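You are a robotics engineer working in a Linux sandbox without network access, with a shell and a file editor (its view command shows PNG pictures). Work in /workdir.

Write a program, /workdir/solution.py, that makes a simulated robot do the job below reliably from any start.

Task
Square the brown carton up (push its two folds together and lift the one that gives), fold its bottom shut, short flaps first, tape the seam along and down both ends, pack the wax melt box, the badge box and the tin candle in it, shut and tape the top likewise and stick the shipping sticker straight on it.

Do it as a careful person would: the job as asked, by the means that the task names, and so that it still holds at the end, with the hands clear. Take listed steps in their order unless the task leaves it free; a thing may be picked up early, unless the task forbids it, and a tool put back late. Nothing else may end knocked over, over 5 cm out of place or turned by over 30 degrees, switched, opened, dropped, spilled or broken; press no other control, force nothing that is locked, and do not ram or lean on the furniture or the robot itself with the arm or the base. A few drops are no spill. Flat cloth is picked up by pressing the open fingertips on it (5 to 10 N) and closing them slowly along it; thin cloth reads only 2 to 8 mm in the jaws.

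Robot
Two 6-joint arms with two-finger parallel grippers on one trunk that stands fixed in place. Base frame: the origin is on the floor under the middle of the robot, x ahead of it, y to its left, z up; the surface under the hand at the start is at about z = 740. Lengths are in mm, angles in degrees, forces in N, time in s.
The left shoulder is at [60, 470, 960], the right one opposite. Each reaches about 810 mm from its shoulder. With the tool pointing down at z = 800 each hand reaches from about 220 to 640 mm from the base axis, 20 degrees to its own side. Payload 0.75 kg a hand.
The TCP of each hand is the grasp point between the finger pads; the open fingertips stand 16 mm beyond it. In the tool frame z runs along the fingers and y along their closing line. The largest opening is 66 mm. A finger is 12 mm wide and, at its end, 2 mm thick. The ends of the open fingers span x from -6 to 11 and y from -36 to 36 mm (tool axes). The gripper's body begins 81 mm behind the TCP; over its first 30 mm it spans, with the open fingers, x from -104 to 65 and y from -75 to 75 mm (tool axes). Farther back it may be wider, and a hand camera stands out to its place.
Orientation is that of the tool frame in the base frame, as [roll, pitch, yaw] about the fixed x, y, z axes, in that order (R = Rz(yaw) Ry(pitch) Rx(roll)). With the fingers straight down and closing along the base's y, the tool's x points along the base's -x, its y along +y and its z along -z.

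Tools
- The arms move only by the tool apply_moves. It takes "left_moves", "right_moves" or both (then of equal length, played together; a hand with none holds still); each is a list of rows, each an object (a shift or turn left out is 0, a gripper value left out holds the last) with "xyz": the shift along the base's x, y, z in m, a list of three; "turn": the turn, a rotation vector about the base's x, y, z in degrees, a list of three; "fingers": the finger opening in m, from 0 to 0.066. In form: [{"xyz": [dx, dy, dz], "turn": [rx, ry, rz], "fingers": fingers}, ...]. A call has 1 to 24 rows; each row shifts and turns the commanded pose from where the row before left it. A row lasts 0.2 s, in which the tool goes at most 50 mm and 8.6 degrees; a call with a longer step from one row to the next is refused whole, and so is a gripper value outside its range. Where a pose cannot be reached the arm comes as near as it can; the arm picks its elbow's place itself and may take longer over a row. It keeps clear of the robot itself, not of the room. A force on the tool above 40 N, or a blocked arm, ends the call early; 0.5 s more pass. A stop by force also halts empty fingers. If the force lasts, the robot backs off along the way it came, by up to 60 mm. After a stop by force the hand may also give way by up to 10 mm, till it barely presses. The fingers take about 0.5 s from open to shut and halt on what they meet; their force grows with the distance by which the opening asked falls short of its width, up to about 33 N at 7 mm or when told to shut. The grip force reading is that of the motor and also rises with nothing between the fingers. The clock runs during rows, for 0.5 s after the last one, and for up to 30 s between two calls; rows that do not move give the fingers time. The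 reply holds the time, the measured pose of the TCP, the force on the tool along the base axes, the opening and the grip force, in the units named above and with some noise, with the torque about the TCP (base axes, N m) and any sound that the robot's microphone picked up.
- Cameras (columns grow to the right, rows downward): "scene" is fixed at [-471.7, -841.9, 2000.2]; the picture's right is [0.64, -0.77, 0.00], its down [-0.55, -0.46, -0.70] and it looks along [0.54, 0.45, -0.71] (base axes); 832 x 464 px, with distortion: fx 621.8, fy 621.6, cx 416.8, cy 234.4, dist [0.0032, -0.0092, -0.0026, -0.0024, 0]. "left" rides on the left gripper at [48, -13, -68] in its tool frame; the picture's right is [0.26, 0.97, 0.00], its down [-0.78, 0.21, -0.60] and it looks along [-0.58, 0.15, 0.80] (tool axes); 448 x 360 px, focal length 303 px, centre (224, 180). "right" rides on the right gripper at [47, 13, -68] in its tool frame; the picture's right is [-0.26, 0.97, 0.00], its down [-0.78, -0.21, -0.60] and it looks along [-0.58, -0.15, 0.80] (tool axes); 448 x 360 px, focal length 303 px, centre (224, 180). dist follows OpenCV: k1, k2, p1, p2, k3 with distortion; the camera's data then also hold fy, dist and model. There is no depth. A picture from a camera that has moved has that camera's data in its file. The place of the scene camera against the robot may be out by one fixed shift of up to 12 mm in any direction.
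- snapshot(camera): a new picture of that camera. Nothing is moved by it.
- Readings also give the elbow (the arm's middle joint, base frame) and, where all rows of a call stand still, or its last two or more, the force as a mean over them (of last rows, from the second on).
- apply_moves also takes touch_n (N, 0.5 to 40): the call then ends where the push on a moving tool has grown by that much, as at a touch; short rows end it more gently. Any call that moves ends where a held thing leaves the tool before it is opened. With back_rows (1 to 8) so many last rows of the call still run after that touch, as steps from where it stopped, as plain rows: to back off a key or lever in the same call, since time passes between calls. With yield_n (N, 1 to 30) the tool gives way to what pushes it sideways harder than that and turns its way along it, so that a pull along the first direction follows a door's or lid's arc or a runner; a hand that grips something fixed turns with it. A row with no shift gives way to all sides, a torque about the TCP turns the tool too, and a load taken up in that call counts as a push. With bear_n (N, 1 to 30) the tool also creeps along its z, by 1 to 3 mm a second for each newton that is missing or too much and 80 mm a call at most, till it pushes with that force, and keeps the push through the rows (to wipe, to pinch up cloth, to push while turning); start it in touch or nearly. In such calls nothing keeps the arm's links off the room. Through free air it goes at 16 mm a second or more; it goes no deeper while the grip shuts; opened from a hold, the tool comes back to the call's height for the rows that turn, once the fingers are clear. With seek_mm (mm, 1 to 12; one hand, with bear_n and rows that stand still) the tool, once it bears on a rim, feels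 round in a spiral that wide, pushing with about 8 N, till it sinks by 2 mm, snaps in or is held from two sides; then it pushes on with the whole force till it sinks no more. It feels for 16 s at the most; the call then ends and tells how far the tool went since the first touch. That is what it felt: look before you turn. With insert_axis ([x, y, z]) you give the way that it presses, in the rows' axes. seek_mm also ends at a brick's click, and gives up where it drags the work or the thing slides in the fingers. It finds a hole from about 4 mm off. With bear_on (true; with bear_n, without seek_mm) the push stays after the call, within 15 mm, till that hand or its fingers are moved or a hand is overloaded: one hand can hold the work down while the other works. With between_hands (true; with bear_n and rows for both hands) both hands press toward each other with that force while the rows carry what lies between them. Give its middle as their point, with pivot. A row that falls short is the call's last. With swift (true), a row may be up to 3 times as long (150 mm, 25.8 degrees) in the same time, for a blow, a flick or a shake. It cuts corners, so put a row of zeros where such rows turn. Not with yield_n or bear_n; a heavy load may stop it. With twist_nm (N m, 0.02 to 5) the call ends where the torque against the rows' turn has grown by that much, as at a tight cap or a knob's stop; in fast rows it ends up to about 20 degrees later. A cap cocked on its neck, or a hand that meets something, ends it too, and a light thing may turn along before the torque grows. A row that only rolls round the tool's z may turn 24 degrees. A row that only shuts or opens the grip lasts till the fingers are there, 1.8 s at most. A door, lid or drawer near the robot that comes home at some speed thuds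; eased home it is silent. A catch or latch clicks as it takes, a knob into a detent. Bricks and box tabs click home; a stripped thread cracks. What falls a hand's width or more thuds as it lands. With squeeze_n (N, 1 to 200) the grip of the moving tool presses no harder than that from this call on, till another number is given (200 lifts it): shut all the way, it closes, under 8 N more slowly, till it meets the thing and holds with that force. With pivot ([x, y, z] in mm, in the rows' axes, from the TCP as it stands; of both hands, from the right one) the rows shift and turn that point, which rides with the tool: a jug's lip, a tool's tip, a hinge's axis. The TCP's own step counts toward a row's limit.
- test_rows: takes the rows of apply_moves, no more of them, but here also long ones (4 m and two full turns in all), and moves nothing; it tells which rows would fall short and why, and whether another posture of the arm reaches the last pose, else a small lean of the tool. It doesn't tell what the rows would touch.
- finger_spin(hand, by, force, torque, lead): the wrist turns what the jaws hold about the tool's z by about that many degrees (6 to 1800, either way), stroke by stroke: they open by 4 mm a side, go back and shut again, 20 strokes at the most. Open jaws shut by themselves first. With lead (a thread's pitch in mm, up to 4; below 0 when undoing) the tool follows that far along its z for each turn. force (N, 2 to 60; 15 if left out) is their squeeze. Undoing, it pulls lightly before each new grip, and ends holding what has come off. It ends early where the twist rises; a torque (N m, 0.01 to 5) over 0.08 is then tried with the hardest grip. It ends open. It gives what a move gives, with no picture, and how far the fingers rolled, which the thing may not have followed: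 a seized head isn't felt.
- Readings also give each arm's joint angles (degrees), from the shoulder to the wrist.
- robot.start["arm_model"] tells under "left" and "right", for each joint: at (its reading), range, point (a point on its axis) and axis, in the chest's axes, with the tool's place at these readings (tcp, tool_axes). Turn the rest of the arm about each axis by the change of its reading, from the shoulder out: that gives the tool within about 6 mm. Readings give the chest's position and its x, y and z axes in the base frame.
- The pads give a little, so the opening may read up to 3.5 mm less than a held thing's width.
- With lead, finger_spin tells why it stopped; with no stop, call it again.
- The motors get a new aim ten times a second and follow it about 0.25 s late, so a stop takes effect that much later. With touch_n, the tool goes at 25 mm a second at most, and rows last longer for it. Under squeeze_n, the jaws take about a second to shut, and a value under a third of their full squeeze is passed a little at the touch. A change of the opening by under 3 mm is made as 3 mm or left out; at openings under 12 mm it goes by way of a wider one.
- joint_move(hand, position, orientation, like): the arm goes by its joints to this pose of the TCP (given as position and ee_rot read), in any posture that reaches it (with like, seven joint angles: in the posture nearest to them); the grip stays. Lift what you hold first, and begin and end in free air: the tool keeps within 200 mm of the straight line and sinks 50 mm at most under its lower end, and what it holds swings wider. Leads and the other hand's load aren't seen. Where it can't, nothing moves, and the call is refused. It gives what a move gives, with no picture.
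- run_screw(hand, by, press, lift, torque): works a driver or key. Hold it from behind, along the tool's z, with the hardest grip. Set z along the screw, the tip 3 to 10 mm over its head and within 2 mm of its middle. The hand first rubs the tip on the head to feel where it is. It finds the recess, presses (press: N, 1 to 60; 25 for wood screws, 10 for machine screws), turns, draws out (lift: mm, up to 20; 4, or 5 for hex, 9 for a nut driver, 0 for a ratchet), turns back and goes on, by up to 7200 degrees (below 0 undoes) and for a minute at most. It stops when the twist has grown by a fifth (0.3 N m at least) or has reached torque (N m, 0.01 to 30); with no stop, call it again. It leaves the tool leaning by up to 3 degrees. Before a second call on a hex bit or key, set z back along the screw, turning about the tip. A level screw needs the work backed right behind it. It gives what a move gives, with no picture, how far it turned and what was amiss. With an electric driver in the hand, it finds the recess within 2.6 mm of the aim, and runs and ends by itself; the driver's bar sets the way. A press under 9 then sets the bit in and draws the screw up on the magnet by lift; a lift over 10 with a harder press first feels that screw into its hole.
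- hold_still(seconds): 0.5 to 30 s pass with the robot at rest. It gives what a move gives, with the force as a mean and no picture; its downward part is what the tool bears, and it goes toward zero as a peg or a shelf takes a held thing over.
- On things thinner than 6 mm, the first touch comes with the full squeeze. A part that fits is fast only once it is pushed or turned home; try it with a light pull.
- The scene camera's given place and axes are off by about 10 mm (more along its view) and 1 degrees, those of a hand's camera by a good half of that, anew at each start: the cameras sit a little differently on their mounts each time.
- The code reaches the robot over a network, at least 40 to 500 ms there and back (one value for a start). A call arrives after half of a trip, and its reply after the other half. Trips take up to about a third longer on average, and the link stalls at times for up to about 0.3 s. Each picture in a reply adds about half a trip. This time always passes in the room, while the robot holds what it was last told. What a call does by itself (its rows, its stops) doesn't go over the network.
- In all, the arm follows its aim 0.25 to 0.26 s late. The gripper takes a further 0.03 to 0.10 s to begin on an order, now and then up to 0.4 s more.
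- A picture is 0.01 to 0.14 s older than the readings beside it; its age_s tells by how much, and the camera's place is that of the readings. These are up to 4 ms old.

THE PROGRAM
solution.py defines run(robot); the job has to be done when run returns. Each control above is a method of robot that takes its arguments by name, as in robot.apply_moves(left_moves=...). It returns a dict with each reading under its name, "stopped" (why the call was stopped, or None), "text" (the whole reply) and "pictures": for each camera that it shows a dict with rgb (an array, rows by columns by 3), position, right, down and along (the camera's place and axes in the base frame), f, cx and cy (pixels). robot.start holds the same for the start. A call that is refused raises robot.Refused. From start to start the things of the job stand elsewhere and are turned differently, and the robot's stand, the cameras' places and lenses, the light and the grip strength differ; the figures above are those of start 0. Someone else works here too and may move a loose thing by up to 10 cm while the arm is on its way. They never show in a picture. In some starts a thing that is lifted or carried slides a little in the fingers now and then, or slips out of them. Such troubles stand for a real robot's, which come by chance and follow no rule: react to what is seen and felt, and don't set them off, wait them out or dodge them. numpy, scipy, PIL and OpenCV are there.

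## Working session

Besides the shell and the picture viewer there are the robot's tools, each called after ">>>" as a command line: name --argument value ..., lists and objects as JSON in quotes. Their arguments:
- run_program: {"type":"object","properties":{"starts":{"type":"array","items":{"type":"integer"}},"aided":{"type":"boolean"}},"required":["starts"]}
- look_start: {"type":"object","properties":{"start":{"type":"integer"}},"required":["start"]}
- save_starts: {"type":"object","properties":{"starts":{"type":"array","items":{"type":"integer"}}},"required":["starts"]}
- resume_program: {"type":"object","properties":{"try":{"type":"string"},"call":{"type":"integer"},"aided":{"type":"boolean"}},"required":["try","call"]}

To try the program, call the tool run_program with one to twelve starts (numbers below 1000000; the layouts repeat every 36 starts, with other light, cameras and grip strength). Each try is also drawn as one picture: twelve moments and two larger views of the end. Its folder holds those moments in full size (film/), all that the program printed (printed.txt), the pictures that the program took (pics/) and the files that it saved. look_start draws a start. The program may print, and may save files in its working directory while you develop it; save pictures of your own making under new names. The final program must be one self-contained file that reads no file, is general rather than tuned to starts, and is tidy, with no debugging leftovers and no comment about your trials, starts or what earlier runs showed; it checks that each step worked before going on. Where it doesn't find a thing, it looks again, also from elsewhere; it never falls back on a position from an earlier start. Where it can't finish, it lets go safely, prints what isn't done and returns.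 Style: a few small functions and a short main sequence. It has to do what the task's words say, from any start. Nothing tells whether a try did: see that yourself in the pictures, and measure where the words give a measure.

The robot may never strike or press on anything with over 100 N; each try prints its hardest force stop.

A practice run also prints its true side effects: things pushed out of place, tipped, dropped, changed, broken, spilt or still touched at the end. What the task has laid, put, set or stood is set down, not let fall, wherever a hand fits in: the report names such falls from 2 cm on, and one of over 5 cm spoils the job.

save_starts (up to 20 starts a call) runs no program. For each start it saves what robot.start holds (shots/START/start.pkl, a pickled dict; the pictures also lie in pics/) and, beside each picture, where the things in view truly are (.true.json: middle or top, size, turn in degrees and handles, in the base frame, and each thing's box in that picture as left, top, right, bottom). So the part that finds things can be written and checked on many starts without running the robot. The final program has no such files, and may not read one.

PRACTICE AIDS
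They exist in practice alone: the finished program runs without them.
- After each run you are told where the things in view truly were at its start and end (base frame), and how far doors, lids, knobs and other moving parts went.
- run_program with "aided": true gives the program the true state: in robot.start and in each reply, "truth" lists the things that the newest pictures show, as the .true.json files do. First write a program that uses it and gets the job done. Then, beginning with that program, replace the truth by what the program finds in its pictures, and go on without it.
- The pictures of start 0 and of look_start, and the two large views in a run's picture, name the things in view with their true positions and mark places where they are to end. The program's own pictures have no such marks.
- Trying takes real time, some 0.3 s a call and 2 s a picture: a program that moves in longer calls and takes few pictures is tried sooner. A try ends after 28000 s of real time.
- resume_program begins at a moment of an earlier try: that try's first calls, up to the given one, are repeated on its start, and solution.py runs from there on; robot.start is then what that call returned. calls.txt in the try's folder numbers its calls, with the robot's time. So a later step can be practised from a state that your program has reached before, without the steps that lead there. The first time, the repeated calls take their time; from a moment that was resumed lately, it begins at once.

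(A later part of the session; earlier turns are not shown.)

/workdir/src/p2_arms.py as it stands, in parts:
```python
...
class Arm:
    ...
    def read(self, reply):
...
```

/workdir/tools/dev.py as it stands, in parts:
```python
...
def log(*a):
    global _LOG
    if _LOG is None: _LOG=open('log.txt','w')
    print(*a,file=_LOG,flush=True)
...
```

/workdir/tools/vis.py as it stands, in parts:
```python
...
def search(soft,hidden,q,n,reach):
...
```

```bash
cd /workdir; cat > tools/rips.py <<'EOF'
import glob,re,sys
# far end (f) or near end (n): per step u/true w/z/Mz/op, * = rip, ! = snap
end=sys.argv[2] if len(sys.argv)>2 else 'f'
for f in sorted(glob.glob('runs/0[6-9]*/log.txt')+glob.glob('runs/1*/log.txt')):
    if f<'runs/'+sys.argv[1]: continue
    L=open(f).read().split('\n'); step=''; seq=None; dw=0
    for i,l in enumerate(L):
        if l.startswith('===='): step=l.split()[1]
        m=re.search(r"## hold.*fit (\S+) (\S+) (\S+) raw.*true \('(\S+) (\S+)",l)
        if m: dw=float(m[5])-float(m[2])
        if '## hold' in l: seq=[];pend=''
        elif seq is not None:
            if 'heard' in l: pend+='*'*l.count('rip')+'!'*l.count('snap')
            m=re.search(r'\] roll r.*P (\S+) .*Mz (\S+) roller (\S+) (\S+) (\S+) op (\S+)',l)
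            if m:
                u,w,z=map(float,m.groups()[2:5])
                if z<-3 and (u>0)==(end=='f') or pend and abs(u)>90 and (u>0)==(end=='f'): seq.append(f"{abs(u):.0f},{w+dw:.0f},{z:.0f},{abs(float(m[2]))*100:.0f}"+pend)
                pend=''
            if '## taped' in l or 'TROUBLE' in l:
                print(f[5:-8].replace('start',''),step[5:8],' '.join(seq[:int(sys.argv[3]) if len(sys.argv)>3 else 9]),l.split()[-1]); seq=None
EOF
python3 tools/rips.py 085 f; echo; python3 tools/rips.py 085 n 11
```

```text
085_0 bot 116,9,-55,67 112,10,-55,77 110,7,-55,82 106,5,-44,78* 105,5,-31,79* 104,5,-20,78 104,4,-12,73* 104,3,-6,13 107,-4,11,32* False
085_0 bot 113,11,-52,71 110,10,-53,70 108,9,-52,72 105,7,-41,76* 103,5,-29,72* 103,5,-17,68* 103,5,-10,69 99,0,12,2* True
085_16 bot 116,7,-53,77* 113,5,-53,79 113,2,-52,77 113,0,-41,70* 113,-1,-28,62 113,0,-17,69* 113,0,-11,66 101,-7,9,40* True
085_16 top 114,4,-51,77* 110,3,-52,77 109,-0,-51,74 109,-3,-41,70* 109,-3,-29,62 109,-3,-18,59* 109,-2,-9,63 98,-6,10,5* True
085_24 bot 110,14,-54,65* 107,14,-54,62 107,10,-53,55 106,6,-40,55* 106,5,-30,50 106,7,-18,51 106,9,-10,47 94,1,8,28* one
085_3 bot  one
085_3 bot 115,15,-53,63 110,14,-53,68 108,13,-53,73 105,10,-41,72* 104,8,-30,68* 104,9,-17,68* 104,9,-10,67 102,3,14,5* False
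085_3 bot 116,10,-53,66 112,10,-52,74 108,8,-52,75 104,5,-40,74 104,5,-29,68* 104,4,-19,71* 104,5,-10,71 100,-2,12,3* fingers
085_33 bot 115,7,-52,73* 114,6,-52,77 113,4,-52,75 112,0,-39,78* 112,-1,-27,66 112,0,-17,55* 112,-2,-9,61 100,-6,11,48* True
085_33 top 115,8,-51,78* 112,8,-51,82 110,6,-51,79 110,2,-39,77* 110,-0,-29,65 110,-0,-16,66* 110,2,-9,64 92,-4,10,22* True
089_13 bot 114,18,-54,60 109,17,-54,61* 108,16,-55,68 108,12,-41,69 107,12,-30,53* 107,12,-19,55 107,12,-12,53 93,8,11,0* True
089_13 top 112,18,-52,62 108,16,-53,66 104,14,-53,70 101,11,-43,70* 100,12,-31,63 100,11,-21,65* 99,10,-13,67 93,8,12,6* True
089_15 bot 110,19,-53,59 105,17,-53,62 101,15,-52,65 98,13,-41,59* 97,12,-29,63 97,13,-18,54* 96,13,-11,52 94,4,13,3* True
089_15 top 108,14,-54,59 103,12,-54,60 101,10,-54,66 94,7,-43,63* 94,7,-33,52 94,7,-21,57 94,7,-13,57 end
089_17 bot 111,13,-52,59 106,11,-52,61 103,9,-52,68 100,7,-40,65* 98,5,-29,63* 98,6,-18,54* 98,6,-11,63 95,-1,15,8* True
089_17 top 109,19,-52,60 103,16,-53,65 100,13,-53,69 95,10,-42,65 94,9,-29,60* 94,9,-20,65 94,11,-11,53 end
090_17 bot 111,15,-51,61* 108,14,-51,63 107,11,-51,59 106,6,-40,45 106,4,-29,46 106,5,-16,45 106,5,-9,44 103,11,-53,68** 103,10,-53,67 True
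090_17 top 112,10,-52,64* 107,10,-52,64*! 107,6,-52,57 106,2,-39,58*! 105,1,-29,54 106,2,-19,44 106,3,-11,42 105,3,-4,8 94,-1,13,2*! True
090_24 bot 111,10,-53,56 107,9,-53,62* 105,6,-51,60 103,3,-41,38 103,4,-28,48 103,3,-19,46 103,4,-12,45 103,7,-52,64** 102,7,-53,66 True
090_3 bot 114,9,-53,68 110,9,-53,74 107,7,-53,73 104,4,-42,77* 103,3,-29,76* 103,4,-18,72* 103,4,-11,74 99,-3,15,29* True
090_3 top 112,4,-52,72* 108,4,-53,71*! 108,2,-53,62 108,-4,-40,70*! 108,-4,-30,55 108,-4,-19,59* 108,-2,-11,57 94,-6,12,2* True
090_34 bot 109,21,-53,48 102,19,-53,49 100,15,-53,55 97,12,-41,50 95,13,-29,48 95,13,-19,48 95,14,-11,43 94,16,-50,32 94,16,-50,38 False
090_34 bot 107,20,-53,48 101,18,-53,50 99,13,-53,50 96,13,-41,52 95,13,-28,50 95,13,-18,49 95,12,-11,47 95,15,-50,35 94,15,-51,45 end
090_34 bot 109,17,-53,45* 105,15,-53,45 105,10,-52,44 105,7,-40,44 105,8,-28,36 105,7,-16,30 105,8,-9,40 101,13,-52,54 99,12,-53,53 False
090_34 bot 108,22,-53,46 102,20,-54,52 100,15,-54,51 97,13,-44,54 95,15,-30,51 95,15,-19,49 95,15,-11,50 94,17,-52,30 94,17,-52,38 end
090_34 bot 108,21,-52,50 102,19,-53,46 100,16,-52,50 99,13,-41,50 97,14,-30,50 96,14,-19,50 97,14,-11,48 96,15,-51,35 96,15,-51,49 end
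090_8 bot 116,5,-53,68* 114,4,-53,77 114,3,-52,77 114,-0,-40,71* 113,1,-27,61 113,1,-17,57* 113,1,-10,59 92,-4,10,29* True
090_8 top 113,4,-53,80* 111,4,-53,77 110,2,-53,70 110,-2,-41,65* 110,-4,-29,62 110,-2,-18,55* 110,-2,-11,57 True

085_0 bot 126,6,-6,30 112,-0,-15,89* 111,1,-21,87 111,4,-30,83 111,2,-39,93 110,4,-48,78 109,3,-54,86 108,5,-53,49 111,7,-52,47 115,8,-51,60 118,7,-50,61 False
085_0 bot 96,6,8,30* 109,5,7,24* 125,6,-4,33 112,2,-10,73* 111,1,-17,87 111,3,-27,81 110,6,-36,83 110,6,-43,77 108,5,-51,82 107,5,-51,39 108,6,-50,45! True
085_16 bot 94,0,9,35* 126,2,-6,25 111,-3,-12,82* 111,-4,-19,72 111,-2,-28,76 111,0,-38,83* 111,1,-46,84 111,0,-53,85 110,1,-51,52 110,0,-52,52 112,1,-51,54! True
085_16 top 96,-1,10,17* 125,-0,-6,32 109,-10,-13,83* 106,-5,-18,88 106,-3,-29,85 106,-3,-38,84 106,-2,-46,78 105,-2,-52,83*! True
085_24 bot 94,7,7,38* 126,10,-8,30 108,3,-13,60 107,3,-20,74 104,5,-26,74 101,4,-36,76 99,4,-47,79 96,6,-52,80 103,11,-50,29 101,10,-49,23 102,8,-50,26 one
085_3 bot  one
085_3 bot 94,8,10,32* 106,9,10,29* 126,10,-5,30 109,3,-10,79 108,3,-17,87 106,5,-26,87 102,6,-35,97*! 101,8,-45,96 98,8,-47,79 False
085_3 bot 104,4,10,40* 125,6,-5,32 108,-1,-9,76* 108,1,-18,70 107,2,-26,77 107,4,-36,73 107,4,-44,69 106,4,-50,79 106,5,-49,36 107,6,-48,35 110,7,-47,53 fingers
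085_33 bot 95,1,9,33* 129,3,-5,32 113,-3,-11,90* 112,-4,-17,86 112,-3,-28,83 112,1,-37,84* 112,1,-45,85 111,0,-52,90 111,0,-53,56 111,0,-51,57! True
085_33 top 126,4,-5,29 111,-4,-11,91* 110,-2,-16,87 110,0,-27,97 109,-0,-38,89* 109,2,-46,89*! 108,2,-51,94 True
089_13 bot 105,11,7,48* 124,12,-5,40 127,15,-9,34 111,3,-20,86* 110,5,-28,85 109,10,-38,90 109,11,-46,88 109,13,-54,88 109,13,-60,87 104,13,-51,30 102,12,-49,30 True
089_13 top 94,12,9,30* 125,11,-7,38 105,3,-12,92* 104,6,-18,86 102,9,-26,82 101,10,-33,84 99,10,-41,78 98,12,-47,75 97,13,-46,31 100,15,-47,34 101,14,-44,39 True
089_15 bot 105,8,9,41* 126,11,-7,38 108,1,-18,77* 106,4,-25,76 106,6,-34,73 105,9,-43,78 105,9,-51,84 104,8,-59,86 100,12,-48,29 99,10,-49,28 100,10,-47,26 True
089_15 top  end
089_17 bot 95,3,9,37* 119,7,6,6* 126,8,-7,37 110,-4,-18,82* 108,-2,-25,89 108,2,-34,86 106,1,-43,91 106,2,-52,89 106,3,-60,87 99,3,-47,35 99,4,-47,31 True
089_17 top  end
090_17 bot 123,7,0,26* 126,8,-5,34 111,0,-14,80* 108,-1,-24,84 108,3,-33,84 107,5,-41,80 106,6,-51,88 105,6,-57,80 99,7,-47,27 100,7,-47,29 98,7,-46,25 True
090_17 top 95,4,9,34* 125,3,-6,37 104,-6,-10,78* 102,-3,-15,80 101,0,-25,75 99,3,-31,70 98,3,-40,71 96,4,-47,72 97,6,-46,32 97,7,-45,26 99,5,-44,36 True
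090_24 bot 92,2,8,43* 104,3,8,37* 127,6,-7,42 111,-5,-18,88* 110,-2,-26,90 107,0,-37,89 107,2,-45,89 107,2,-54,94 107,3,-61,93 99,5,-48,25 98,3,-47,27 True
090_3 bot 92,3,9,49* 103,2,9,47* 125,4,-8,34 111,-4,-22,94* 111,-2,-28,89 109,1,-38,95 109,3,-47,92 109,3,-56,92 109,3,-63,95 101,3,-49,40 99,3,-48,29 True
090_3 top 91,-2,10,57* 125,-2,-7,33 105,-10,-12,87* 104,-6,-17,88* 103,-6,-25,89 101,-2,-33,80*! 100,-0,-42,88 99,-2,-50,87* True
090_34 bot 93,11,9,39* 121,14,2,29* 125,13,-6,37 102,-1,-15,72*! 101,4,-23,73 101,10,-32,75 101,10,-41,77 101,11,-50,82 101,11,-58,75 False
090_34 bot  end
090_34 bot 125,10,-7,34 104,-3,-15,73 101,0,-24,81 99,3,-33,84 95,2,-44,92 94,0,-51,93 93,0,-59,94 99,9,-48,31 98,9,-46,25 97,9,-45,25 99,11,-45,18 False
090_34 bot  end
090_34 bot  end
090_8 bot 93,1,6,41* 126,3,-8,28 114,-4,-18,80* 113,-3,-26,87* 113,-1,-35,85 113,1,-43,87* 113,2,-52,81 113,2,-58,81 109,2,-51,51 108,1,-51,45 108,1,-48,52 True
090_8 top 93,-0,6,44* 125,-2,-10,34 110,-6,-14,89* 109,-4,-19,92 107,-4,-29,94* 106,-4,-36,91 105,-2,-46,89*! 103,-0,-53,93* True
```

```bash
cd /workdir; ls runs/090_start24/film | head -20; python3 - <<'EOF'
import cv2,numpy as np,glob
d='/workdir/runs/090_start24/'
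fs=[f for n in (447,449,450,454,455,456,465,467,468) for f in glob.glob(d+f'v{n}_*.png')]
print([f[-14:] for f in fs])
ims=[cv2.resize(cv2.imread(f),(448,300)) for f in fs]
while len(ims)%3: ims.append(ims[0]*0)
cv2.imwrite('/workdir/view/a.png',np.vstack([np.hstack(ims[i:i+3]) for i in range(0,len(ims),3)]))
EOF
for s in 3 8 17; do W=190 tools/st 090_start$s flip 'clasp' | tail -10 | sed -n '3,8p' | cut -c1-110; echo; done
```

```text
00_0s.png
01_100s.png
02_197s.png
03_347s.png
04_491s.png
05_636s.png
06_865s.png
07_957s.png
08_1017s.png
09_1070s.png
10_1123s.png
11_1172s.png
['/v447_left.png', 'v449_right.png', 'v450_scene.png', 'v454_scene.png', '/v455_left.png', 'v456_right.png', '/v465_left.png', 'v467_right.png', 'v468_scene.png']
[391] clasp l 335.1 -89.2 866.7 e 5.2 2.8 0.7 F -5 19 4 P 0 -10 0  op 65.9 q 52 43 97 -47 -44 -152
[391] clasp r 344.2 -254.3 864.9 e 6.7 -4.6 -1.1 F 1 -17 1 P 0 10 0  op 14.4 q 0 28 133 -92 -77 -161
[393] clasp l 329.3 -88.3 809.7 e 2.0 2.8 -4.3 F -3 14 1 P 0 -10 0  op 65.9 q 52 51 95 -45 -48 23
[393] clasp r 335.0 -250.0 813.2 e 2.3 -1.1 -0.8 F -1 -11 0 P 0 10 0  op 14.4 q 1 39 132 -90 -77 10
[394] clasp l 330.6 -87.9 793.8 e 3.3 3.1 -0.2 F 2 0 -2 P 0 0 0  op 65.9 q 52 53 93 -45 -50 22
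[394] clasp r 337.0 -249.7 794.6 e 4.3 -0.8 0.6 F 0 -3 -2 P 0 0 0  op 14.8 q 1 43 130 -89 -77 7

[412] clasp l 375.2 -91.9 866.0 e 3.1 1.4 0.0 F -1 14 1 P 0 -10 0  op 65.8 q 48 47 88 -63 -50 -134
[412] clasp r 371.7 -252.5 865.3 e 4.2 -1.3 -0.7 F -2 -12 0 P 0 10 0  op 15.1 q 3 29 132 -94 -78 -159
[414] clasp l 326.2 -90.6 813.6 e -1.1 0.5 -0.4 F -2 11 1 P 0 -10 0  op 65.8 q 54 50 97 -45 -52 29
[414] clasp r 334.9 -248.3 814.9 e 2.2 0.7 0.9 F -1 -9 1 P 0 10 0  op 15.1 q 4 38 134 -94 -78 9
[415] clasp l 328.3 -90.0 794.6 e 1.1 1.1 0.6 F 2 -1 -3 P 0 0 0  op 65.8 q 54 53 95 -45 -53 28
[415] clasp r 336.7 -248.4 793.4 e 3.9 0.5 -0.6 F 2 -1 -3 P 0 0 0  op 15.1 q 4 43 132 -94 -78 6

[378] clasp l 396.3 -33.9 865.9 e 2.9 1.8 -0.1 F 0 16 3 P -1 -10 0  op 65.9 q 38 45 92 -68 -56 -137
[378] clasp r 386.1 -197.7 866.0 e 5.5 -4.5 -0.0 F -4 -15 1 P 1 10 0  op 15.3 q 12 30 128 -79 -71 -158
[380] clasp l 325.4 -30.1 811.2 e -1.8 0.9 -2.8 F -2 14 2 P 0 -10 0  op 65.9 q 46 46 108 -45 -57 21
[380] clasp r 334.8 -190.5 813.3 e 2.0 -1.5 -0.7 F -2 -12 3 P 0 10 0  op 15.3 q 15 39 131 -81 -75 11
[381] clasp l 329.1 -32.4 799.0 e 1.9 -1.4 5.0 F -1 4 2 P 0 0 0  op 65.9 q 46 49 106 -44 -59 20
[381] clasp r 338.1 -192.4 794.5 e 5.3 -3.4 0.5 F 2 -2 -4 P 0 0 0  op 15.1 q 14 43 129 -80 -75 8
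```

View /workdir/view/a.png

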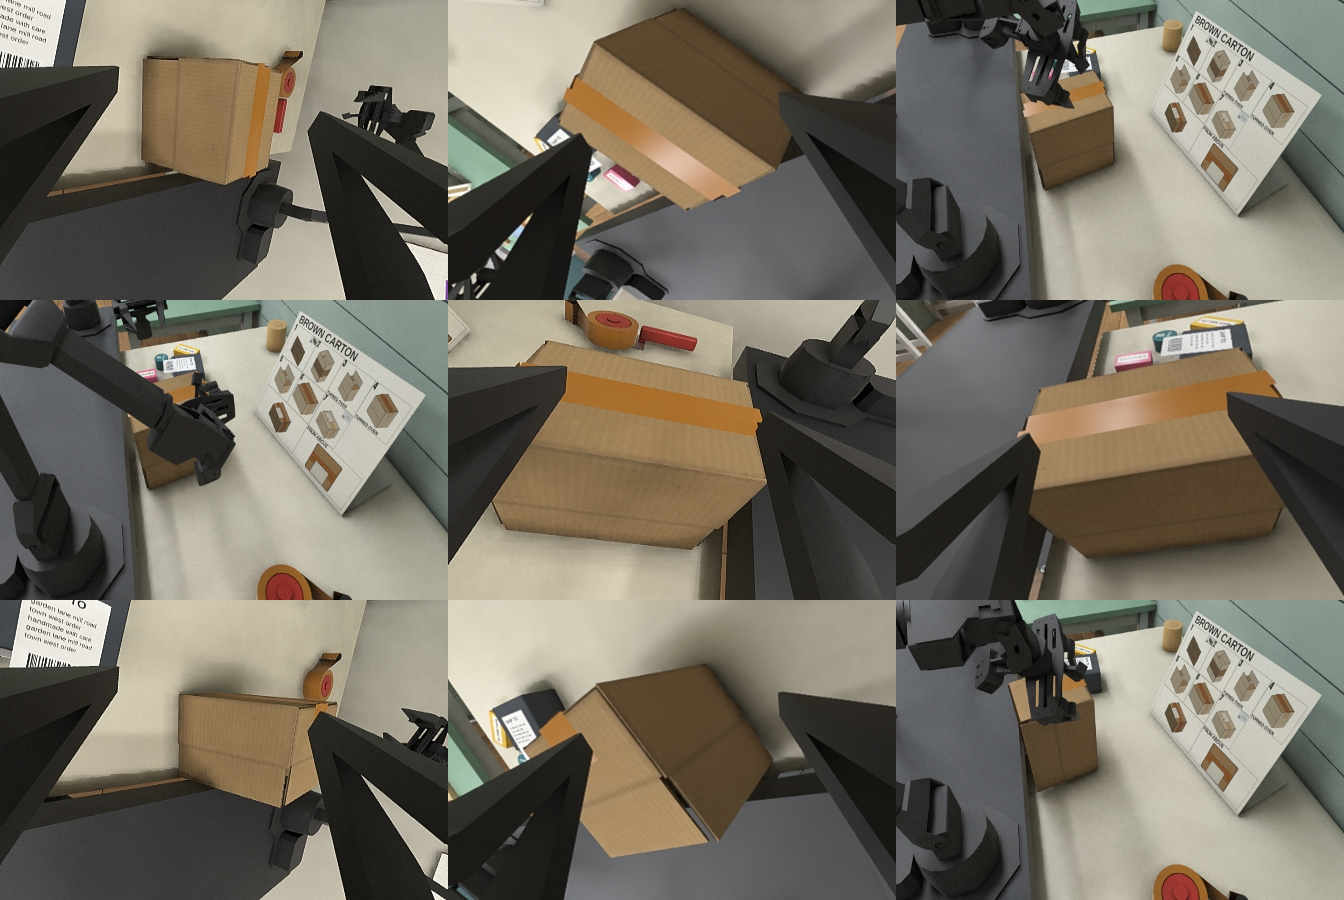

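```bash
cd /workdir; for s in 17 3; do W=170 tools/st 090_start$s tape_top '## hold|!|roll r' | cut -c1-140 | sed -E 's/roll r [-0-9. ]+ e/e/; s/ q .*//' | awk '/heard/{h=$0; next} {print $0, h; h=""}' | sed -n '1,15p;24,40p'; echo; done; python3 -c "
from PIL import Image
im=Image.open('/workdir/runs/090_start17/film.png'); print(im.size)"
```

```text
## hold: roller nominal 134.8 2.2 -20.4 fit 135.3 5.7 -25.1 raw  [np.float64(0.87)] true ('132.9 9.2 -25.7', '-1.1 1.9 -1.3') 
[611] e -11.5 9.5 -2.1 F 8 1 -6 P -9 1 0 Mz -0.64 roller 112 7 -52 op 22.5 ! heard: rip
[612] e -14.9 13.1 -2.5 F 8 2 -6 P -9 1 0 Mz -0.64 roller 107 6 -52 op 22.5 ! heard: snap, rip
[613] e -15.4 14.5 -4.4 F 7 2 -7 P -9 1 0 Mz -0.57 roller 107 3 -52 op 22.7 
[614] e -16.1 11.9 -3.2 F 7 1 -6 P -9 1 0 Mz -0.58 roller 106 -1 -39 op 22.7 ! heard: snap, rip
[615] e -14.4 10.8 -5.2 F 7 2 -6 P -9 1 0 Mz -0.54 roller 105 -2 -29 op 22.7 
[616] e -13.5 10.4 -6.1 F 8 1 -6 P -9 1 0 Mz -0.44 roller 106 -1 -19 op 22.7 
[617] e -13.3 10.5 -5.6 F 7 1 -6 P -9 1 0 Mz -0.42 roller 106 0 -11 op 22.7 
[618] e -12.2 9.8 -4.4 F 5 1 -6 P -7 0 0 Mz -0.08 roller 105 0 -4 op 22.7 
[619] e -10.7 7.6 -2.6 F 4 2 -6 P -5 0 -1 Mz 0.00 roller 107 -1 4 op 22.3 
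[620] e -3.6 2.4 -1.0 F 5 1 -6 P -1 0 0 Mz 0.14 roller 108 -4 14 op 21.8 
[621] e 0.7 0.7 0.7 F 4 1 -6 P 0 0 0 Mz 0.21 roller 95 -3 15 op 21.6 
[622] e -1.0 -0.2 -0.3 F 3 0 -1 P 0 0 -7 Mz 0.02 roller 94 -4 13 op 21.6 ! heard: snap, rip
[623] e -2.0 -1.0 -2.9 F 3 1 1 P 0 0 -11 Mz -0.29 roller 92 -5 13 op 21.6 
[624] e -2.0 -2.0 -3.2 F 3 1 1 P 0 0 -11 Mz -0.35 roller 80 -3 13 op 21.8 ! heard: rip
[636] e 0.1 0.2 -2.2 F 0 1 -2 P 0 0 -6 Mz 0.38 roller -123 3 2 op 21.6 
[637] e -0.8 0.5 3.3 F 0 0 -2 P 0 0 -1 Mz 0.35 roller -129 4 6 op 21.6 
[638] e 2.6 0.8 2.9 F 0 0 -2 P 1 0 0 Mz 0.37 roller -125 0 -6 op 21.6 
[639] e 19.8 0.9 4.0 F -5 0 0 P 10 -1 0 Mz 0.78 roller -104 -9 -10 op 23.9 ! heard: rip
[640] e 21.6 0.1 3.0 F -6 -2 -2 P 10 -1 0 Mz 0.80 roller -102 -6 -15 op 23.9 
[641] e 22.8 0.0 1.6 F -4 0 -3 P 10 -1 0 Mz 0.75 roller -101 -3 -25 op 23.9 
[642] e 23.6 0.3 3.5 F -4 -1 -1 P 10 -1 0 Mz 0.70 roller -99 0 -31 op 23.9 
[643] e 24.9 -0.4 3.4 F -4 -1 -1 P 10 -1 0 Mz 0.71 roller -98 0 -40 op 23.9 
[644] e 25.7 -0.7 3.5 F -4 0 0 P 10 -1 0 Mz 0.72 roller -96 1 -47 op 23.9 
[645] e 21.3 -0.7 2.6 F -1 -2 -8 P 7 0 0 Mz 0.32 roller -97 3 -46 op 24.1 
[646] e 19.2 -0.5 3.6 F -1 0 -6 P 7 0 0 Mz 0.26 roller -97 4 -45 op 24.1 
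[647] e 17.6 -1.6 5.7 F -3 0 -7 P 7 0 0 Mz 0.36 roller -99 2 -44 op 24.1 
[648] e 14.7 -1.5 6.0 F -3 0 -6 P 7 0 0 Mz 0.38 roller -102 3 -44 op 23.9 
[649] e 11.8 -1.7 6.6 F -4 0 -5 P 7 0 0 Mz 0.47 roller -105 3 -44 op 23.9 

## hold: roller nominal 137.4 1.0 -22.0 fit 137.7 4.0 -24.4 raw  [np.float64(0.77)] true ('138.5 1.5 -24.7', '1.5 0.6 -0.0') 
[610] e -12.2 9.7 -1.6 F 9 2 -7 P -9 1 0 Mz -0.72 roller 112 7 -52 op 21.8 ! heard: rip
[611] e -16.0 12.7 -3.1 F 9 2 -6 P -9 1 0 Mz -0.71 roller 108 6 -53 op 22.2 ! heard: snap, rip
[612] e -16.3 14.2 -5.1 F 8 2 -6 P -9 1 0 Mz -0.62 roller 108 4 -53 op 22.2 
[613] e -15.7 11.9 -4.4 F 8 2 -7 P -9 1 0 Mz -0.70 roller 108 -1 -40 op 22.2 ! heard: snap, rip
[614] e -14.5 11.1 -6.0 F 7 2 -6 P -9 1 0 Mz -0.55 roller 108 -2 -30 op 22.2 
[615] e -14.4 10.2 -6.5 F 8 1 -8 P -9 1 0 Mz -0.59 roller 108 -2 -19 op 22.2 ! heard: rip
[616] e -13.8 10.7 -5.6 F 8 1 -7 P -9 1 0 Mz -0.57 roller 108 0 -11 op 22.2 
[617] e -12.7 9.9 -2.9 F 5 2 -5 P -7 0 0 Mz -0.22 roller 107 0 -3 op 22.2 
[618] e -10.0 8.2 -2.7 F 5 1 -5 P -5 0 -1 Mz -0.13 roller 109 -1 4 op 21.8 
[619] e -3.7 2.7 -1.9 F 4 1 -5 P -1 0 0 Mz 0.21 roller 106 -5 12 op 21.8 
[620] e 0.9 -0.6 0.8 F 4 1 -6 P 0 0 0 Mz 0.20 roller 95 -4 15 op 21.8 
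[621] e -1.6 -0.2 -1.5 F 4 1 -2 P 0 0 -7 Mz -0.02 roller 94 -4 12 op 21.8 ! heard: rip
[622] e -1.5 -0.4 -3.7 F 3 2 2 P 0 0 -11 Mz -0.34 roller 92 -3 12 op 21.8 
[623] e -2.0 -2.1 -4.1 F 4 1 1 P 0 0 -11 Mz -0.29 roller 80 -4 12 op 21.8 ! heard: rip
[635] e 0.9 1.4 -3.9 F 0 0 -2 P 0 0 -6 Mz 0.30 roller -122 2 1 op 21.8 
[636] e -0.4 0.9 0.5 F 0 0 -3 P 0 0 -1 Mz 0.35 roller -128 4 4 op 21.8 
[637] e 3.1 1.8 1.4 F 0 1 -2 P 1 0 0 Mz 0.33 roller -125 0 -7 op 21.8 
[638] e 19.0 0.7 2.9 F -6 -1 0 P 10 -1 0 Mz 0.87 roller -105 -8 -12 op 23.7 ! heard: rip
[639] e 20.1 1.1 2.3 F -6 -3 -1 P 10 -1 0 Mz 0.88 roller -104 -4 -17 op 23.7 ! heard: rip
[640] e 21.9 0.2 2.7 F -6 -1 -2 P 10 -1 0 Mz 0.89 roller -103 -3 -25 op 23.7 
[641] e 22.3 0.3 3.1 F -5 -2 -1 P 10 -1 0 Mz 0.80 roller -101 0 -33 op 23.7 ! heard: snap, rip
[642] e 23.4 1.3 2.4 F -5 -1 -1 P 10 -1 0 Mz 0.88 roller -100 2 -42 op 23.7 
[643] e 23.8 0.4 2.3 F -6 -1 -1 P 10 -1 0 Mz 0.87 roller -99 0 -50 op 23.7 ! heard: rip

(1280, 1000)
```

```bash
cd /workdir; wc -l src/*.py; cat src/p1_geometry.py src/p2_arms.py
```

```text
  161 src/p1_geometry.py
  297 src/p2_arms.py
  123 src/p3_vision.py
  283 src/p4_things.py
  161 src/p5_job.py
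  131 src/p6_goods.py
  250 src/p7_carton.py
  286 src/p8_tape.py
  153 src/p8b_label.py
   39 src/p9_main.py
 1884 total
"""Erects, packs, tapes and labels the brown carton with two arms.

Lengths are in mm, angles in degrees and forces in N, all in the base frame.
"""
import itertools
from contextlib import suppress
from functools import lru_cache
from typing import NamedTuple

import cv2
import numpy as np
from scipy.ndimage import binary_fill_holes, map_coordinates
from scipy.optimize import least_squares
from scipy.sparse import coo_matrix
from scipy.sparse.csgraph import connected_components
from scipy.spatial import cKDTree
from scipy.spatial.transform import Rotation


class Trouble(Exception):
    """A step could not be done."""


# ---------------------------------------------------------------- geometry

def vec(*values):
    return np.array(values, float)


X, Y, UP = np.eye(3)
ZERO = np.zeros(3)
TABLE = 740.0
norm = np.linalg.norm


def unit(v):
    return np.asarray(v, float) / norm(v)


def sind(angle):
    return np.sin(np.radians(angle))


def cosd(angle):
    return np.cos(np.radians(angle))


def wrap(angle, period=360):
    return (angle + period / 2) % period - period / 2


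def heading(angle):
    return vec(cosd(angle), sind(angle), 0)


def slope(direction, angle):
    return direction * cosd(angle) + UP * sind(angle)


def bearing(v):
    return np.degrees(np.arctan2(v[1], v[0]))


def rotation(vector):
    return cv2.Rodrigues(np.radians(vector))[0]


def rotvec(R):
    return Rotation.from_matrix(R).as_rotvec(degrees=True)


def frame(z, x):
    """The axes with this z whose x is nearest to the given one."""
    z = unit(z)
    x = unit(x - z * (x @ z))
    return np.c_[x, np.cross(z, x), z]


def leaning(towards, angle):
    """The direction of downward fingers whose wrist leans towards one side."""
    return -towards * sind(angle) - UP * cosd(angle)


class Pose(NamedTuple):
    """A place and axes; for a hand, those of the point between its fingertips."""
    p: np.ndarray
    R: np.ndarray
    fingers: float = None
    push: np.ndarray = ZERO

    def moved(self, shift):
        return self._replace(p=self.p + shift)

    def opened(self, fingers):
        return self._replace(fingers=fingers)

    def pushing(self, push):
        return self._replace(push=push)

    def carry(self, local):
        return Pose(self.p + self.R @ local.p, self.R @ local.R)

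    def inverse(self):
        return Pose(-self.R.T @ self.p, self.R.T)

    def towards(self, other, part):
        R = rotation(part * rotvec(other.R @ self.R.T)) @ self.R
        return Pose(self.p + part * (other.p - self.p), R, other.fingers,
                    self.push + part * (other.push - self.push))

    def steps_to(self, other, shift, turn):
        need = max(norm(other.p - self.p) / shift, norm(rotvec(other.R @ self.R.T)) / turn,
                   norm(other.push - self.push) / 3)
        return max(1, int(np.ceil(need - 1e-6)))


def on_table(x, y, angle, height=0):
    return Pose(vec(x, y, TABLE + height), rotation(angle * UP))


def slab(corner, a, b, c):
    return corner + np.array(list(itertools.product((0, 1), repeat=3))) @ np.array([a, b, c])


def block(centre, size):
    return slab(centre - vec(*size) / 2, *np.diag(size))


def drum(centre, radius, height):
    return np.array([centre + radius * heading(a) + z * UP for a in range(0, 360, 18) for z in (-height / 2, height / 2)])


def placed(pose, parts):
    return [pose.p + part @ pose.R.T for part in parts]


def cloud(slabs):
    """Points that fill the slabs."""
    points = []
    for corners in slabs:
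        edges = corners[[4, 2, 1]] - corners[0]
        blends = np.meshgrid(*[np.linspace(0, 1, int(norm(edge) / 9) + 2) for edge in edges])
        points.append(corners[0] + np.reshape(blends, (3, -1)).T @ edges)
    return np.vstack(points)


def gap(obstacles, slabs):
    """How near the slabs come to the obstacles (a tree of points), up to 40 mm."""
    return min(obstacles.query(cloud(slabs), distance_upper_bound=40)[0].min(), 40)


def choose(options, score, enough):
    """The first option that scores enough, or else the best."""
    scored = []
    for option in options:
        scored.append((score(option), option))
        if scored[-1][0] >= enough:
            break
    if not scored:
        raise Trouble("there is no room")
    return max(scored, key=lambda pair: pair[0])[1]

# ---------------------------------------------------------------- arms

LIMITS = vec([-175, 175], [-104, 70], [2, 178], [-175, 175], [-105, 126], [-175, 175])
STIFFNESS = vec(72, 380, 300, 30, 115, 30)  # of the joints, N m per radian
UPPER_ARM, FOREARM, HAND, TIP = vec(60, 0, 300), 300, 216, 16
OPEN = 66
HAND_PARTS = [slab(vec(-6, 33 * side, 0), 12 * X, 3 * side * Y, vec(flare, 29 * side, -68))
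              for side in (1, -1) for flare in (18, -18)] + [
    block(vec(0, 0, -112), (36, 150, 30)), block(vec(-82, 0, -122), (44, 42, 36)),
    block(vec(56, 0, -90), (18, 30, 16)), block(vec(0, 0, -170), (50, 60, 90))]
PLATFORM_FRONT, PLATFORM_TOP = 178, 845  # the robot keeps its hands out of this corner


class Arm:
    """One arm's kinematics, with its calibration and its joints' sag, play and give."""

    def __init__(self, name, side, home):
        self.name, self.side, self.home = name, side, home
        self.shoulder = vec(60, 470 * side, 960)
        self.offsets, self.shift = np.zeros(6), ZERO
        self.mount = self.finger_mask = None
        self.drop_load()

    def drop_load(self):
        self.tool, self.weight, self.centre = ZERO, 0, ZERO

    def forward(self, q):
        R = rotation(-self.side * q[0] * UP) @ rotation(q[1] * Y)
        p = self.shoulder + R @ UPPER_ARM
        R = R @ rotation(q[2] * Y)
        p = p + FOREARM * R[:, 2]
        R = R @ rotation(-self.side * q[3] * UP) @ rotation(q[4] * Y) @ rotation(-self.side * q[5] * UP)
        return Pose(p + HAND * R[:, 2], R)

    def inverse(self, pose):
        """The joint angles of both wrist postures, or none beyond reach."""
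        wrist = pose.p - HAND * pose.R[:, 2] - self.shoulder
        upper, kink = norm(UPPER_ARM), np.arctan2(UPPER_ARM[0], UPPER_ARM[2])
        cosine = (wrist @ wrist - upper ** 2 - FOREARM ** 2) / (2 * upper * FOREARM)
        if abs(cosine) > 1:
            return []
        bend = np.arccos(cosine)
        lift = (np.arctan2(norm(wrist[:2]), wrist[2])
                - np.arctan2(FOREARM * np.sin(bend), upper + FOREARM * cosine))
        swing, lift, bend = bearing(wrist), np.degrees(lift - kink), np.degrees(bend + kink)
        M = (rotation(swing * UP) @ rotation((lift + bend) * Y)).T @ pose.R
        first, last = bearing(M[:, 2]), bearing(M[2] * [-1, 1, 1])
        tilt = np.degrees(np.arccos(np.clip(M[2, 2], -1, 1)))
        signs = vec(-self.side, 1, 1, -self.side, 1, -self.side)
        return [wrap(signs * vec(swing, lift, bend, first + flip, sign * tilt, last + flip))
                for flip, sign in ((0, 1), (180, -1))]

    def true(self, q):
        return self.forward(q + self.offsets).moved(self.shift)

    def postures(self, pose):
        return [q - self.offsets for q in self.inverse(pose.moved(-self.shift))]

    def nearest(self, options, q):
        if not options:
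            raise Trouble(f"a place is out of the {self.name} arm's reach")
        return min((q + wrap(option - q) for option in options), key=lambda option: abs(option - q).sum())

    def follow(self, path, q):
        """The ease of a path (how far the joints stay from their ends and from straight), and its last joint angles."""
        ease = np.inf
        for a, b in zip(path[:1] + path, path):
            count = a.steps_to(b, 50, 12)
            for k in range(1, count + 1):
                options = self.postures(a.towards(b, k / count))
                if not options:
                    return -999, q
                q = self.nearest(options, q)
                ease = min(ease, (q - LIMITS[:, 0]).min(), (LIMITS[:, 1] - q).min(), abs(q[4]) - 8, q[2] - 25)
        return ease, q

    def way_home(self, pose, q):
        """The ease of the way home, the joint angles there, and the pose there: turned as it is, or more easily."""
        z = pose.R[:, 2]
        turns = (Rotation.align_vectors([aim], [z])[0].as_matrix() for aim in (z, -UP, z + .7 * X - .3 * UP))
        ends = (Pose(self.home, turn @ pose.R, OPEN) for turn in turns)
        return choose(((*self.follow([pose, end], q), end) for end in ends), lambda way: way[0], 12)

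    def best_posture(self, path):
        """The ease of the path, from home and back there, and the joint angles to begin it with."""
        options = [(-999, None)]
        for q in self.postures(path[0]):
            ease, last = self.follow(path, q)
            if ease >= 0:
                there, q, _ = self.way_home(path[0], q)
                ease = min(ease, there, self.way_home(path[-1], last)[0])
            options.append((ease, q))
        return max(options, key=lambda option: option[0])

    def easiest(self, paths):
        return choose(paths, lambda path: self.best_posture(path)[0], 10)

    def sag_and_play(self, q):
        pose = self.forward(q)
        reach = norm((pose.p - 116 * pose.R[:, 2] - self.shoulder)[:2]) / 1000
        return vec(0, 2.4 * reach, .4, 0, 0, 0), vec(.12, .33 + 1.05 * reach, .3, .2, .25, .12)

    def give(self, q, pose):
        """How far the joints give under the pose's push and the load's weight."""
        force = pose.push + self.weight * UP
        if not force.any():
            return 0
        torque = np.cross(pose.R @ self.tool, pose.push) + np.cross(pose.R @ self.centre, self.weight * UP)
        here = self.forward(q)
        nudged = [self.forward(q + .01 * joint) for joint in np.eye(6)]
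        work = vec(*[force @ (n.p - here.p) + torque @ np.radians(rotvec(n.R @ here.R.T)) for n in nudged])
        return np.degrees(work / 1000 / np.radians(.01) / STIFFNESS)

    def read(self, reply):
        R = Rotation.from_euler("xyz", reply[self.name + "_ee_rot"], degrees=True).as_matrix()
        tips = Pose(reply[self.name + "_position"] + TIP * R[:, 2], R)
        rough = np.delete(reply[self.name + "_joint angles"], 2)
        self.q = self.nearest(self.inverse(tips), rough) if rough[2] > 25 and abs(rough[4]) > 8 else rough
        self.pose = self.true(self.q)
        self.force = vec(*reply[self.name + "_contact_force"])
        self.torque = vec(*reply[self.name + "_ft_torque"])
        self.opening = reply[self.name + "_opening"]

    def settle(self, sent=None):
        """Takes the present pose as the goal, after a stop or a move by the joints."""
        self.goal, self.wanted, self.turned_at = self.pose, self.q, self.q
        self.way, self.travel, self.bias = np.zeros((3, 6))
        self.sent = sent or self.forward(self.q - self.sag_and_play(self.q)[0])

    def command(self, pose):
        """What must be sent for the hand to come to rest at the pose, with its push."""
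        q = self.wanted = self.nearest(self.postures(pose), self.wanted)
        change = q - self.turned_at
        moves = abs(change) > .1
        self.travel = np.where(moves, self.travel * (np.sign(change) == self.way) + abs(change), self.travel)
        self.way = np.where(moves, np.sign(change), self.way)
        self.turned_at = np.where(moves, q, self.turned_at)
        sag, play = self.sag_and_play(q)
        return self.forward(q - sag - self.bias + play * self.way + self.give(q, pose))

    def rows_to(self, target, count, fingers):
        tcp = [pose.p - TIP * pose.R[:, 2] for pose in (self.sent, target)]
        row = {"xyz": list((tcp[1] - tcp[0]) / count / 1000), "turn": list(rotvec(target.R @ self.sent.R.T) / count)}
        if fingers is not None:
            row["fingers"] = fingers / 1000
        self.sent = target
        return [row] * count

    def learn(self):
        """Corrects for what is left of the error after a move through free air."""
        error = self.q - self.wanted
        if abs(error).max() < 1.5:
            self.bias = np.clip(self.bias + .7 * error * (self.travel > .8), -.8, .8)

    @property
    def lag(self):
        return self.goal.p - self.pose.p


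class Rig:
    """The robot: moves its arms along paths of poses and takes pictures."""

    def __init__(self, robot):
        self.robot, self.heard = robot, ""
        self.left = Arm("left", 1, vec(340, 220, 1030))
        self.right = Arm("right", -1, vec(360, -400, 1030))
        self.arms = (self.left, self.right)
        self.scene_error, self.table_tones, self.table_front, self.table_left = np.zeros(6), {}, None, None
        self.take(robot.start)
        for arm in self.arms:
            arm.settle()
            picture = robot.start["pictures"][arm.name]
            arm.given_mount = arm.mount = arm.forward(arm.q).inverse().carry(camera_pose(picture))

    def take(self, reply):
        for arm in self.arms:
            arm.read(reply)
        self.heard += " ".join(line for line in reply["text"].split("\n") if line.startswith("heard"))

    def move(self, paths, step=40, turn=7, free=False, **options):
        """Plays equally long paths for one or both arms; it is trouble if they end early."""
        rows = {arm: [] for arm in paths}
        if not all(arm.postures(pose) for arm, path in paths.items() for pose in path):
            raise Trouble("a place is out of reach")
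        for poses in zip(*paths.values()):
            count = max(arm.goal.steps_to(pose, step, turn) for arm, pose in zip(paths, poses))
            for k in range(1, count + 1):
                targets = [arm.command(arm.goal.towards(pose, k / count)) for arm, pose in zip(paths, poses)]
                split = max(arm.sent.steps_to(target, 46, 8.3) for arm, target in zip(paths, targets))
                for arm, pose, target in zip(paths, poses, targets):
                    rows[arm] += arm.rows_to(target, split, pose.fingers)
            for arm, pose in zip(paths, poses):
                arm.goal = pose.opened(None)
        for first in range(0, max(map(len, rows.values())), 24):
            batch = {arm.name + "_moves": rows[arm][first:first + 24] for arm in rows}
            reply = self.robot.apply_moves(**batch, **options)
            self.take(reply)
            stop = reply["stopped"] or ("out of reach" if "out of reach" in reply["text"] else None)
            if stop:
                for arm in self.arms if "measured one" in reply["text"] else paths:
                    arm.settle()
                raise Trouble(f"a move was stopped: {stop}")
        if free:
            for arm in paths:
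                arm.learn()

    def go(self, arm, *path, **options):
        self.move({arm: path}, **options)

    def grip(self, arm, fingers, **options):
        self.go(arm, *[arm.goal.opened(fingers)] * 5, **options)

    def take_hold(self, arm, width, squeeze=200):
        self.grip(arm, 0, squeeze_n=squeeze)
        self.check_hold(arm, width)

    def check_hold(self, arm, width):
        if not width - 5 < arm.opening < max(width + 4, 13):
            raise Trouble(f"the {arm.name} hand has no proper hold")

    def wait(self, seconds):
        self.take(self.robot.hold_still(seconds=seconds))

    def jump(self, arm, q):
        """Goes by the joints, which is safe only high above the table; if need be with the wrist raised."""
        raised = [np.r_[0, -20, 100, arm.q[3:] + part * (q - arm.q)[3:]] for part in (0, .33, .67, 1)]
        for stops in ([q], raised + [q]):
            try:
                for stop in stops:
                    sent = arm.forward(stop - arm.sag_and_play(stop)[0])
                    angles = Rotation.from_matrix(sent.R).as_euler("xyz", degrees=True)
                    self.take(self.robot.joint_move(hand=arm.name, position=list(sent.p - TIP * sent.R[:, 2]),
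                                                    orientation=list(angles), like=list(np.insert(stop, 2, 0))))
                    arm.settle(sent)
                return
            except self.robot.Refused:
                continue
        raise Trouble(f"the {arm.name} arm finds no way to its next posture")

    def enter(self, paths):
        """Takes the hands to the first poses of their paths, in postures that can follow them."""
        for arm, path in paths.items():
            ease, q = arm.best_posture(path)
            if ease < 0:
                raise Trouble(f"the {arm.name} arm cannot follow its path")
            self.jump(arm, q)
        self.move({arm: path[:1] for arm, path in paths.items()}, free=True)

    def leave(self, *arms):
        self.move({arm: [arm.way_home(arm.goal, arm.q)[2]] * 3 for arm in arms})

    def strive(self, arm, *path, **options):
        """Goes on along the path whatever stops it on the way."""
        for pose in path:
            try:
                self.go(arm, pose, **options)
            except Trouble:
                arm.settle()

    def retrace(self, arm, path):
        """Goes back along the path to its first pose, to put down what the hand holds, as long as it holds it."""
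        reached = np.argmin([norm(pose.p - arm.goal.p) for pose in path])
        for pose in path[reached::-1]:
            if arm.opening > 12:
                self.strive(arm, pose.opened(None), step=20, turn=5)

    def back_off(self, *arms):
        """Lets go and takes the hands home from wherever they are."""
        for arm in arms:
            arm.drop_load()
            if arm.pose.p[2] < 1000:
                here = arm.pose.opened(min(arm.opening + 28, OPEN))
                back = here.moved(-60 * here.R[:, 2])
                self.strive(arm, here, here, back, back.moved(40 * UP), step=20)
            self.strive(arm, *[arm.way_home(arm.pose, arm.q)[2]] * 2, step=25)

    def touch_table(self, arms):
        """Lowers the hands until each stalls under a growing force; gives their heights then."""
        seen, heights = {arm: [] for arm in arms}, {}
        for _ in range(25):
            self.move({arm: [arm.goal.moved(-UP)] for arm in arms if arm not in heights})
            for arm in set(arms) - set(heights):
                seen[arm].append((arm.pose.p[2], arm.force[2]))
                z, force = np.transpose(seen[arm])
                rise = force[-1] - np.median(force[:-2]) if len(z) > 2 else 0
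                if rise > 14 or rise > 5.5 and z[-3] - z[-1] < .6:
                    heights[arm] = z[-1]
            if len(heights) == len(arms):
                return heights
        raise Trouble("the table is not where it should be")

    def view(self, arm=None):
        """A new picture from that arm's camera, or else from the scene camera."""
        name = arm.name if arm else "scene"
        return View(self, arm, self.robot.snapshot(camera=name)["pictures"][name])
```

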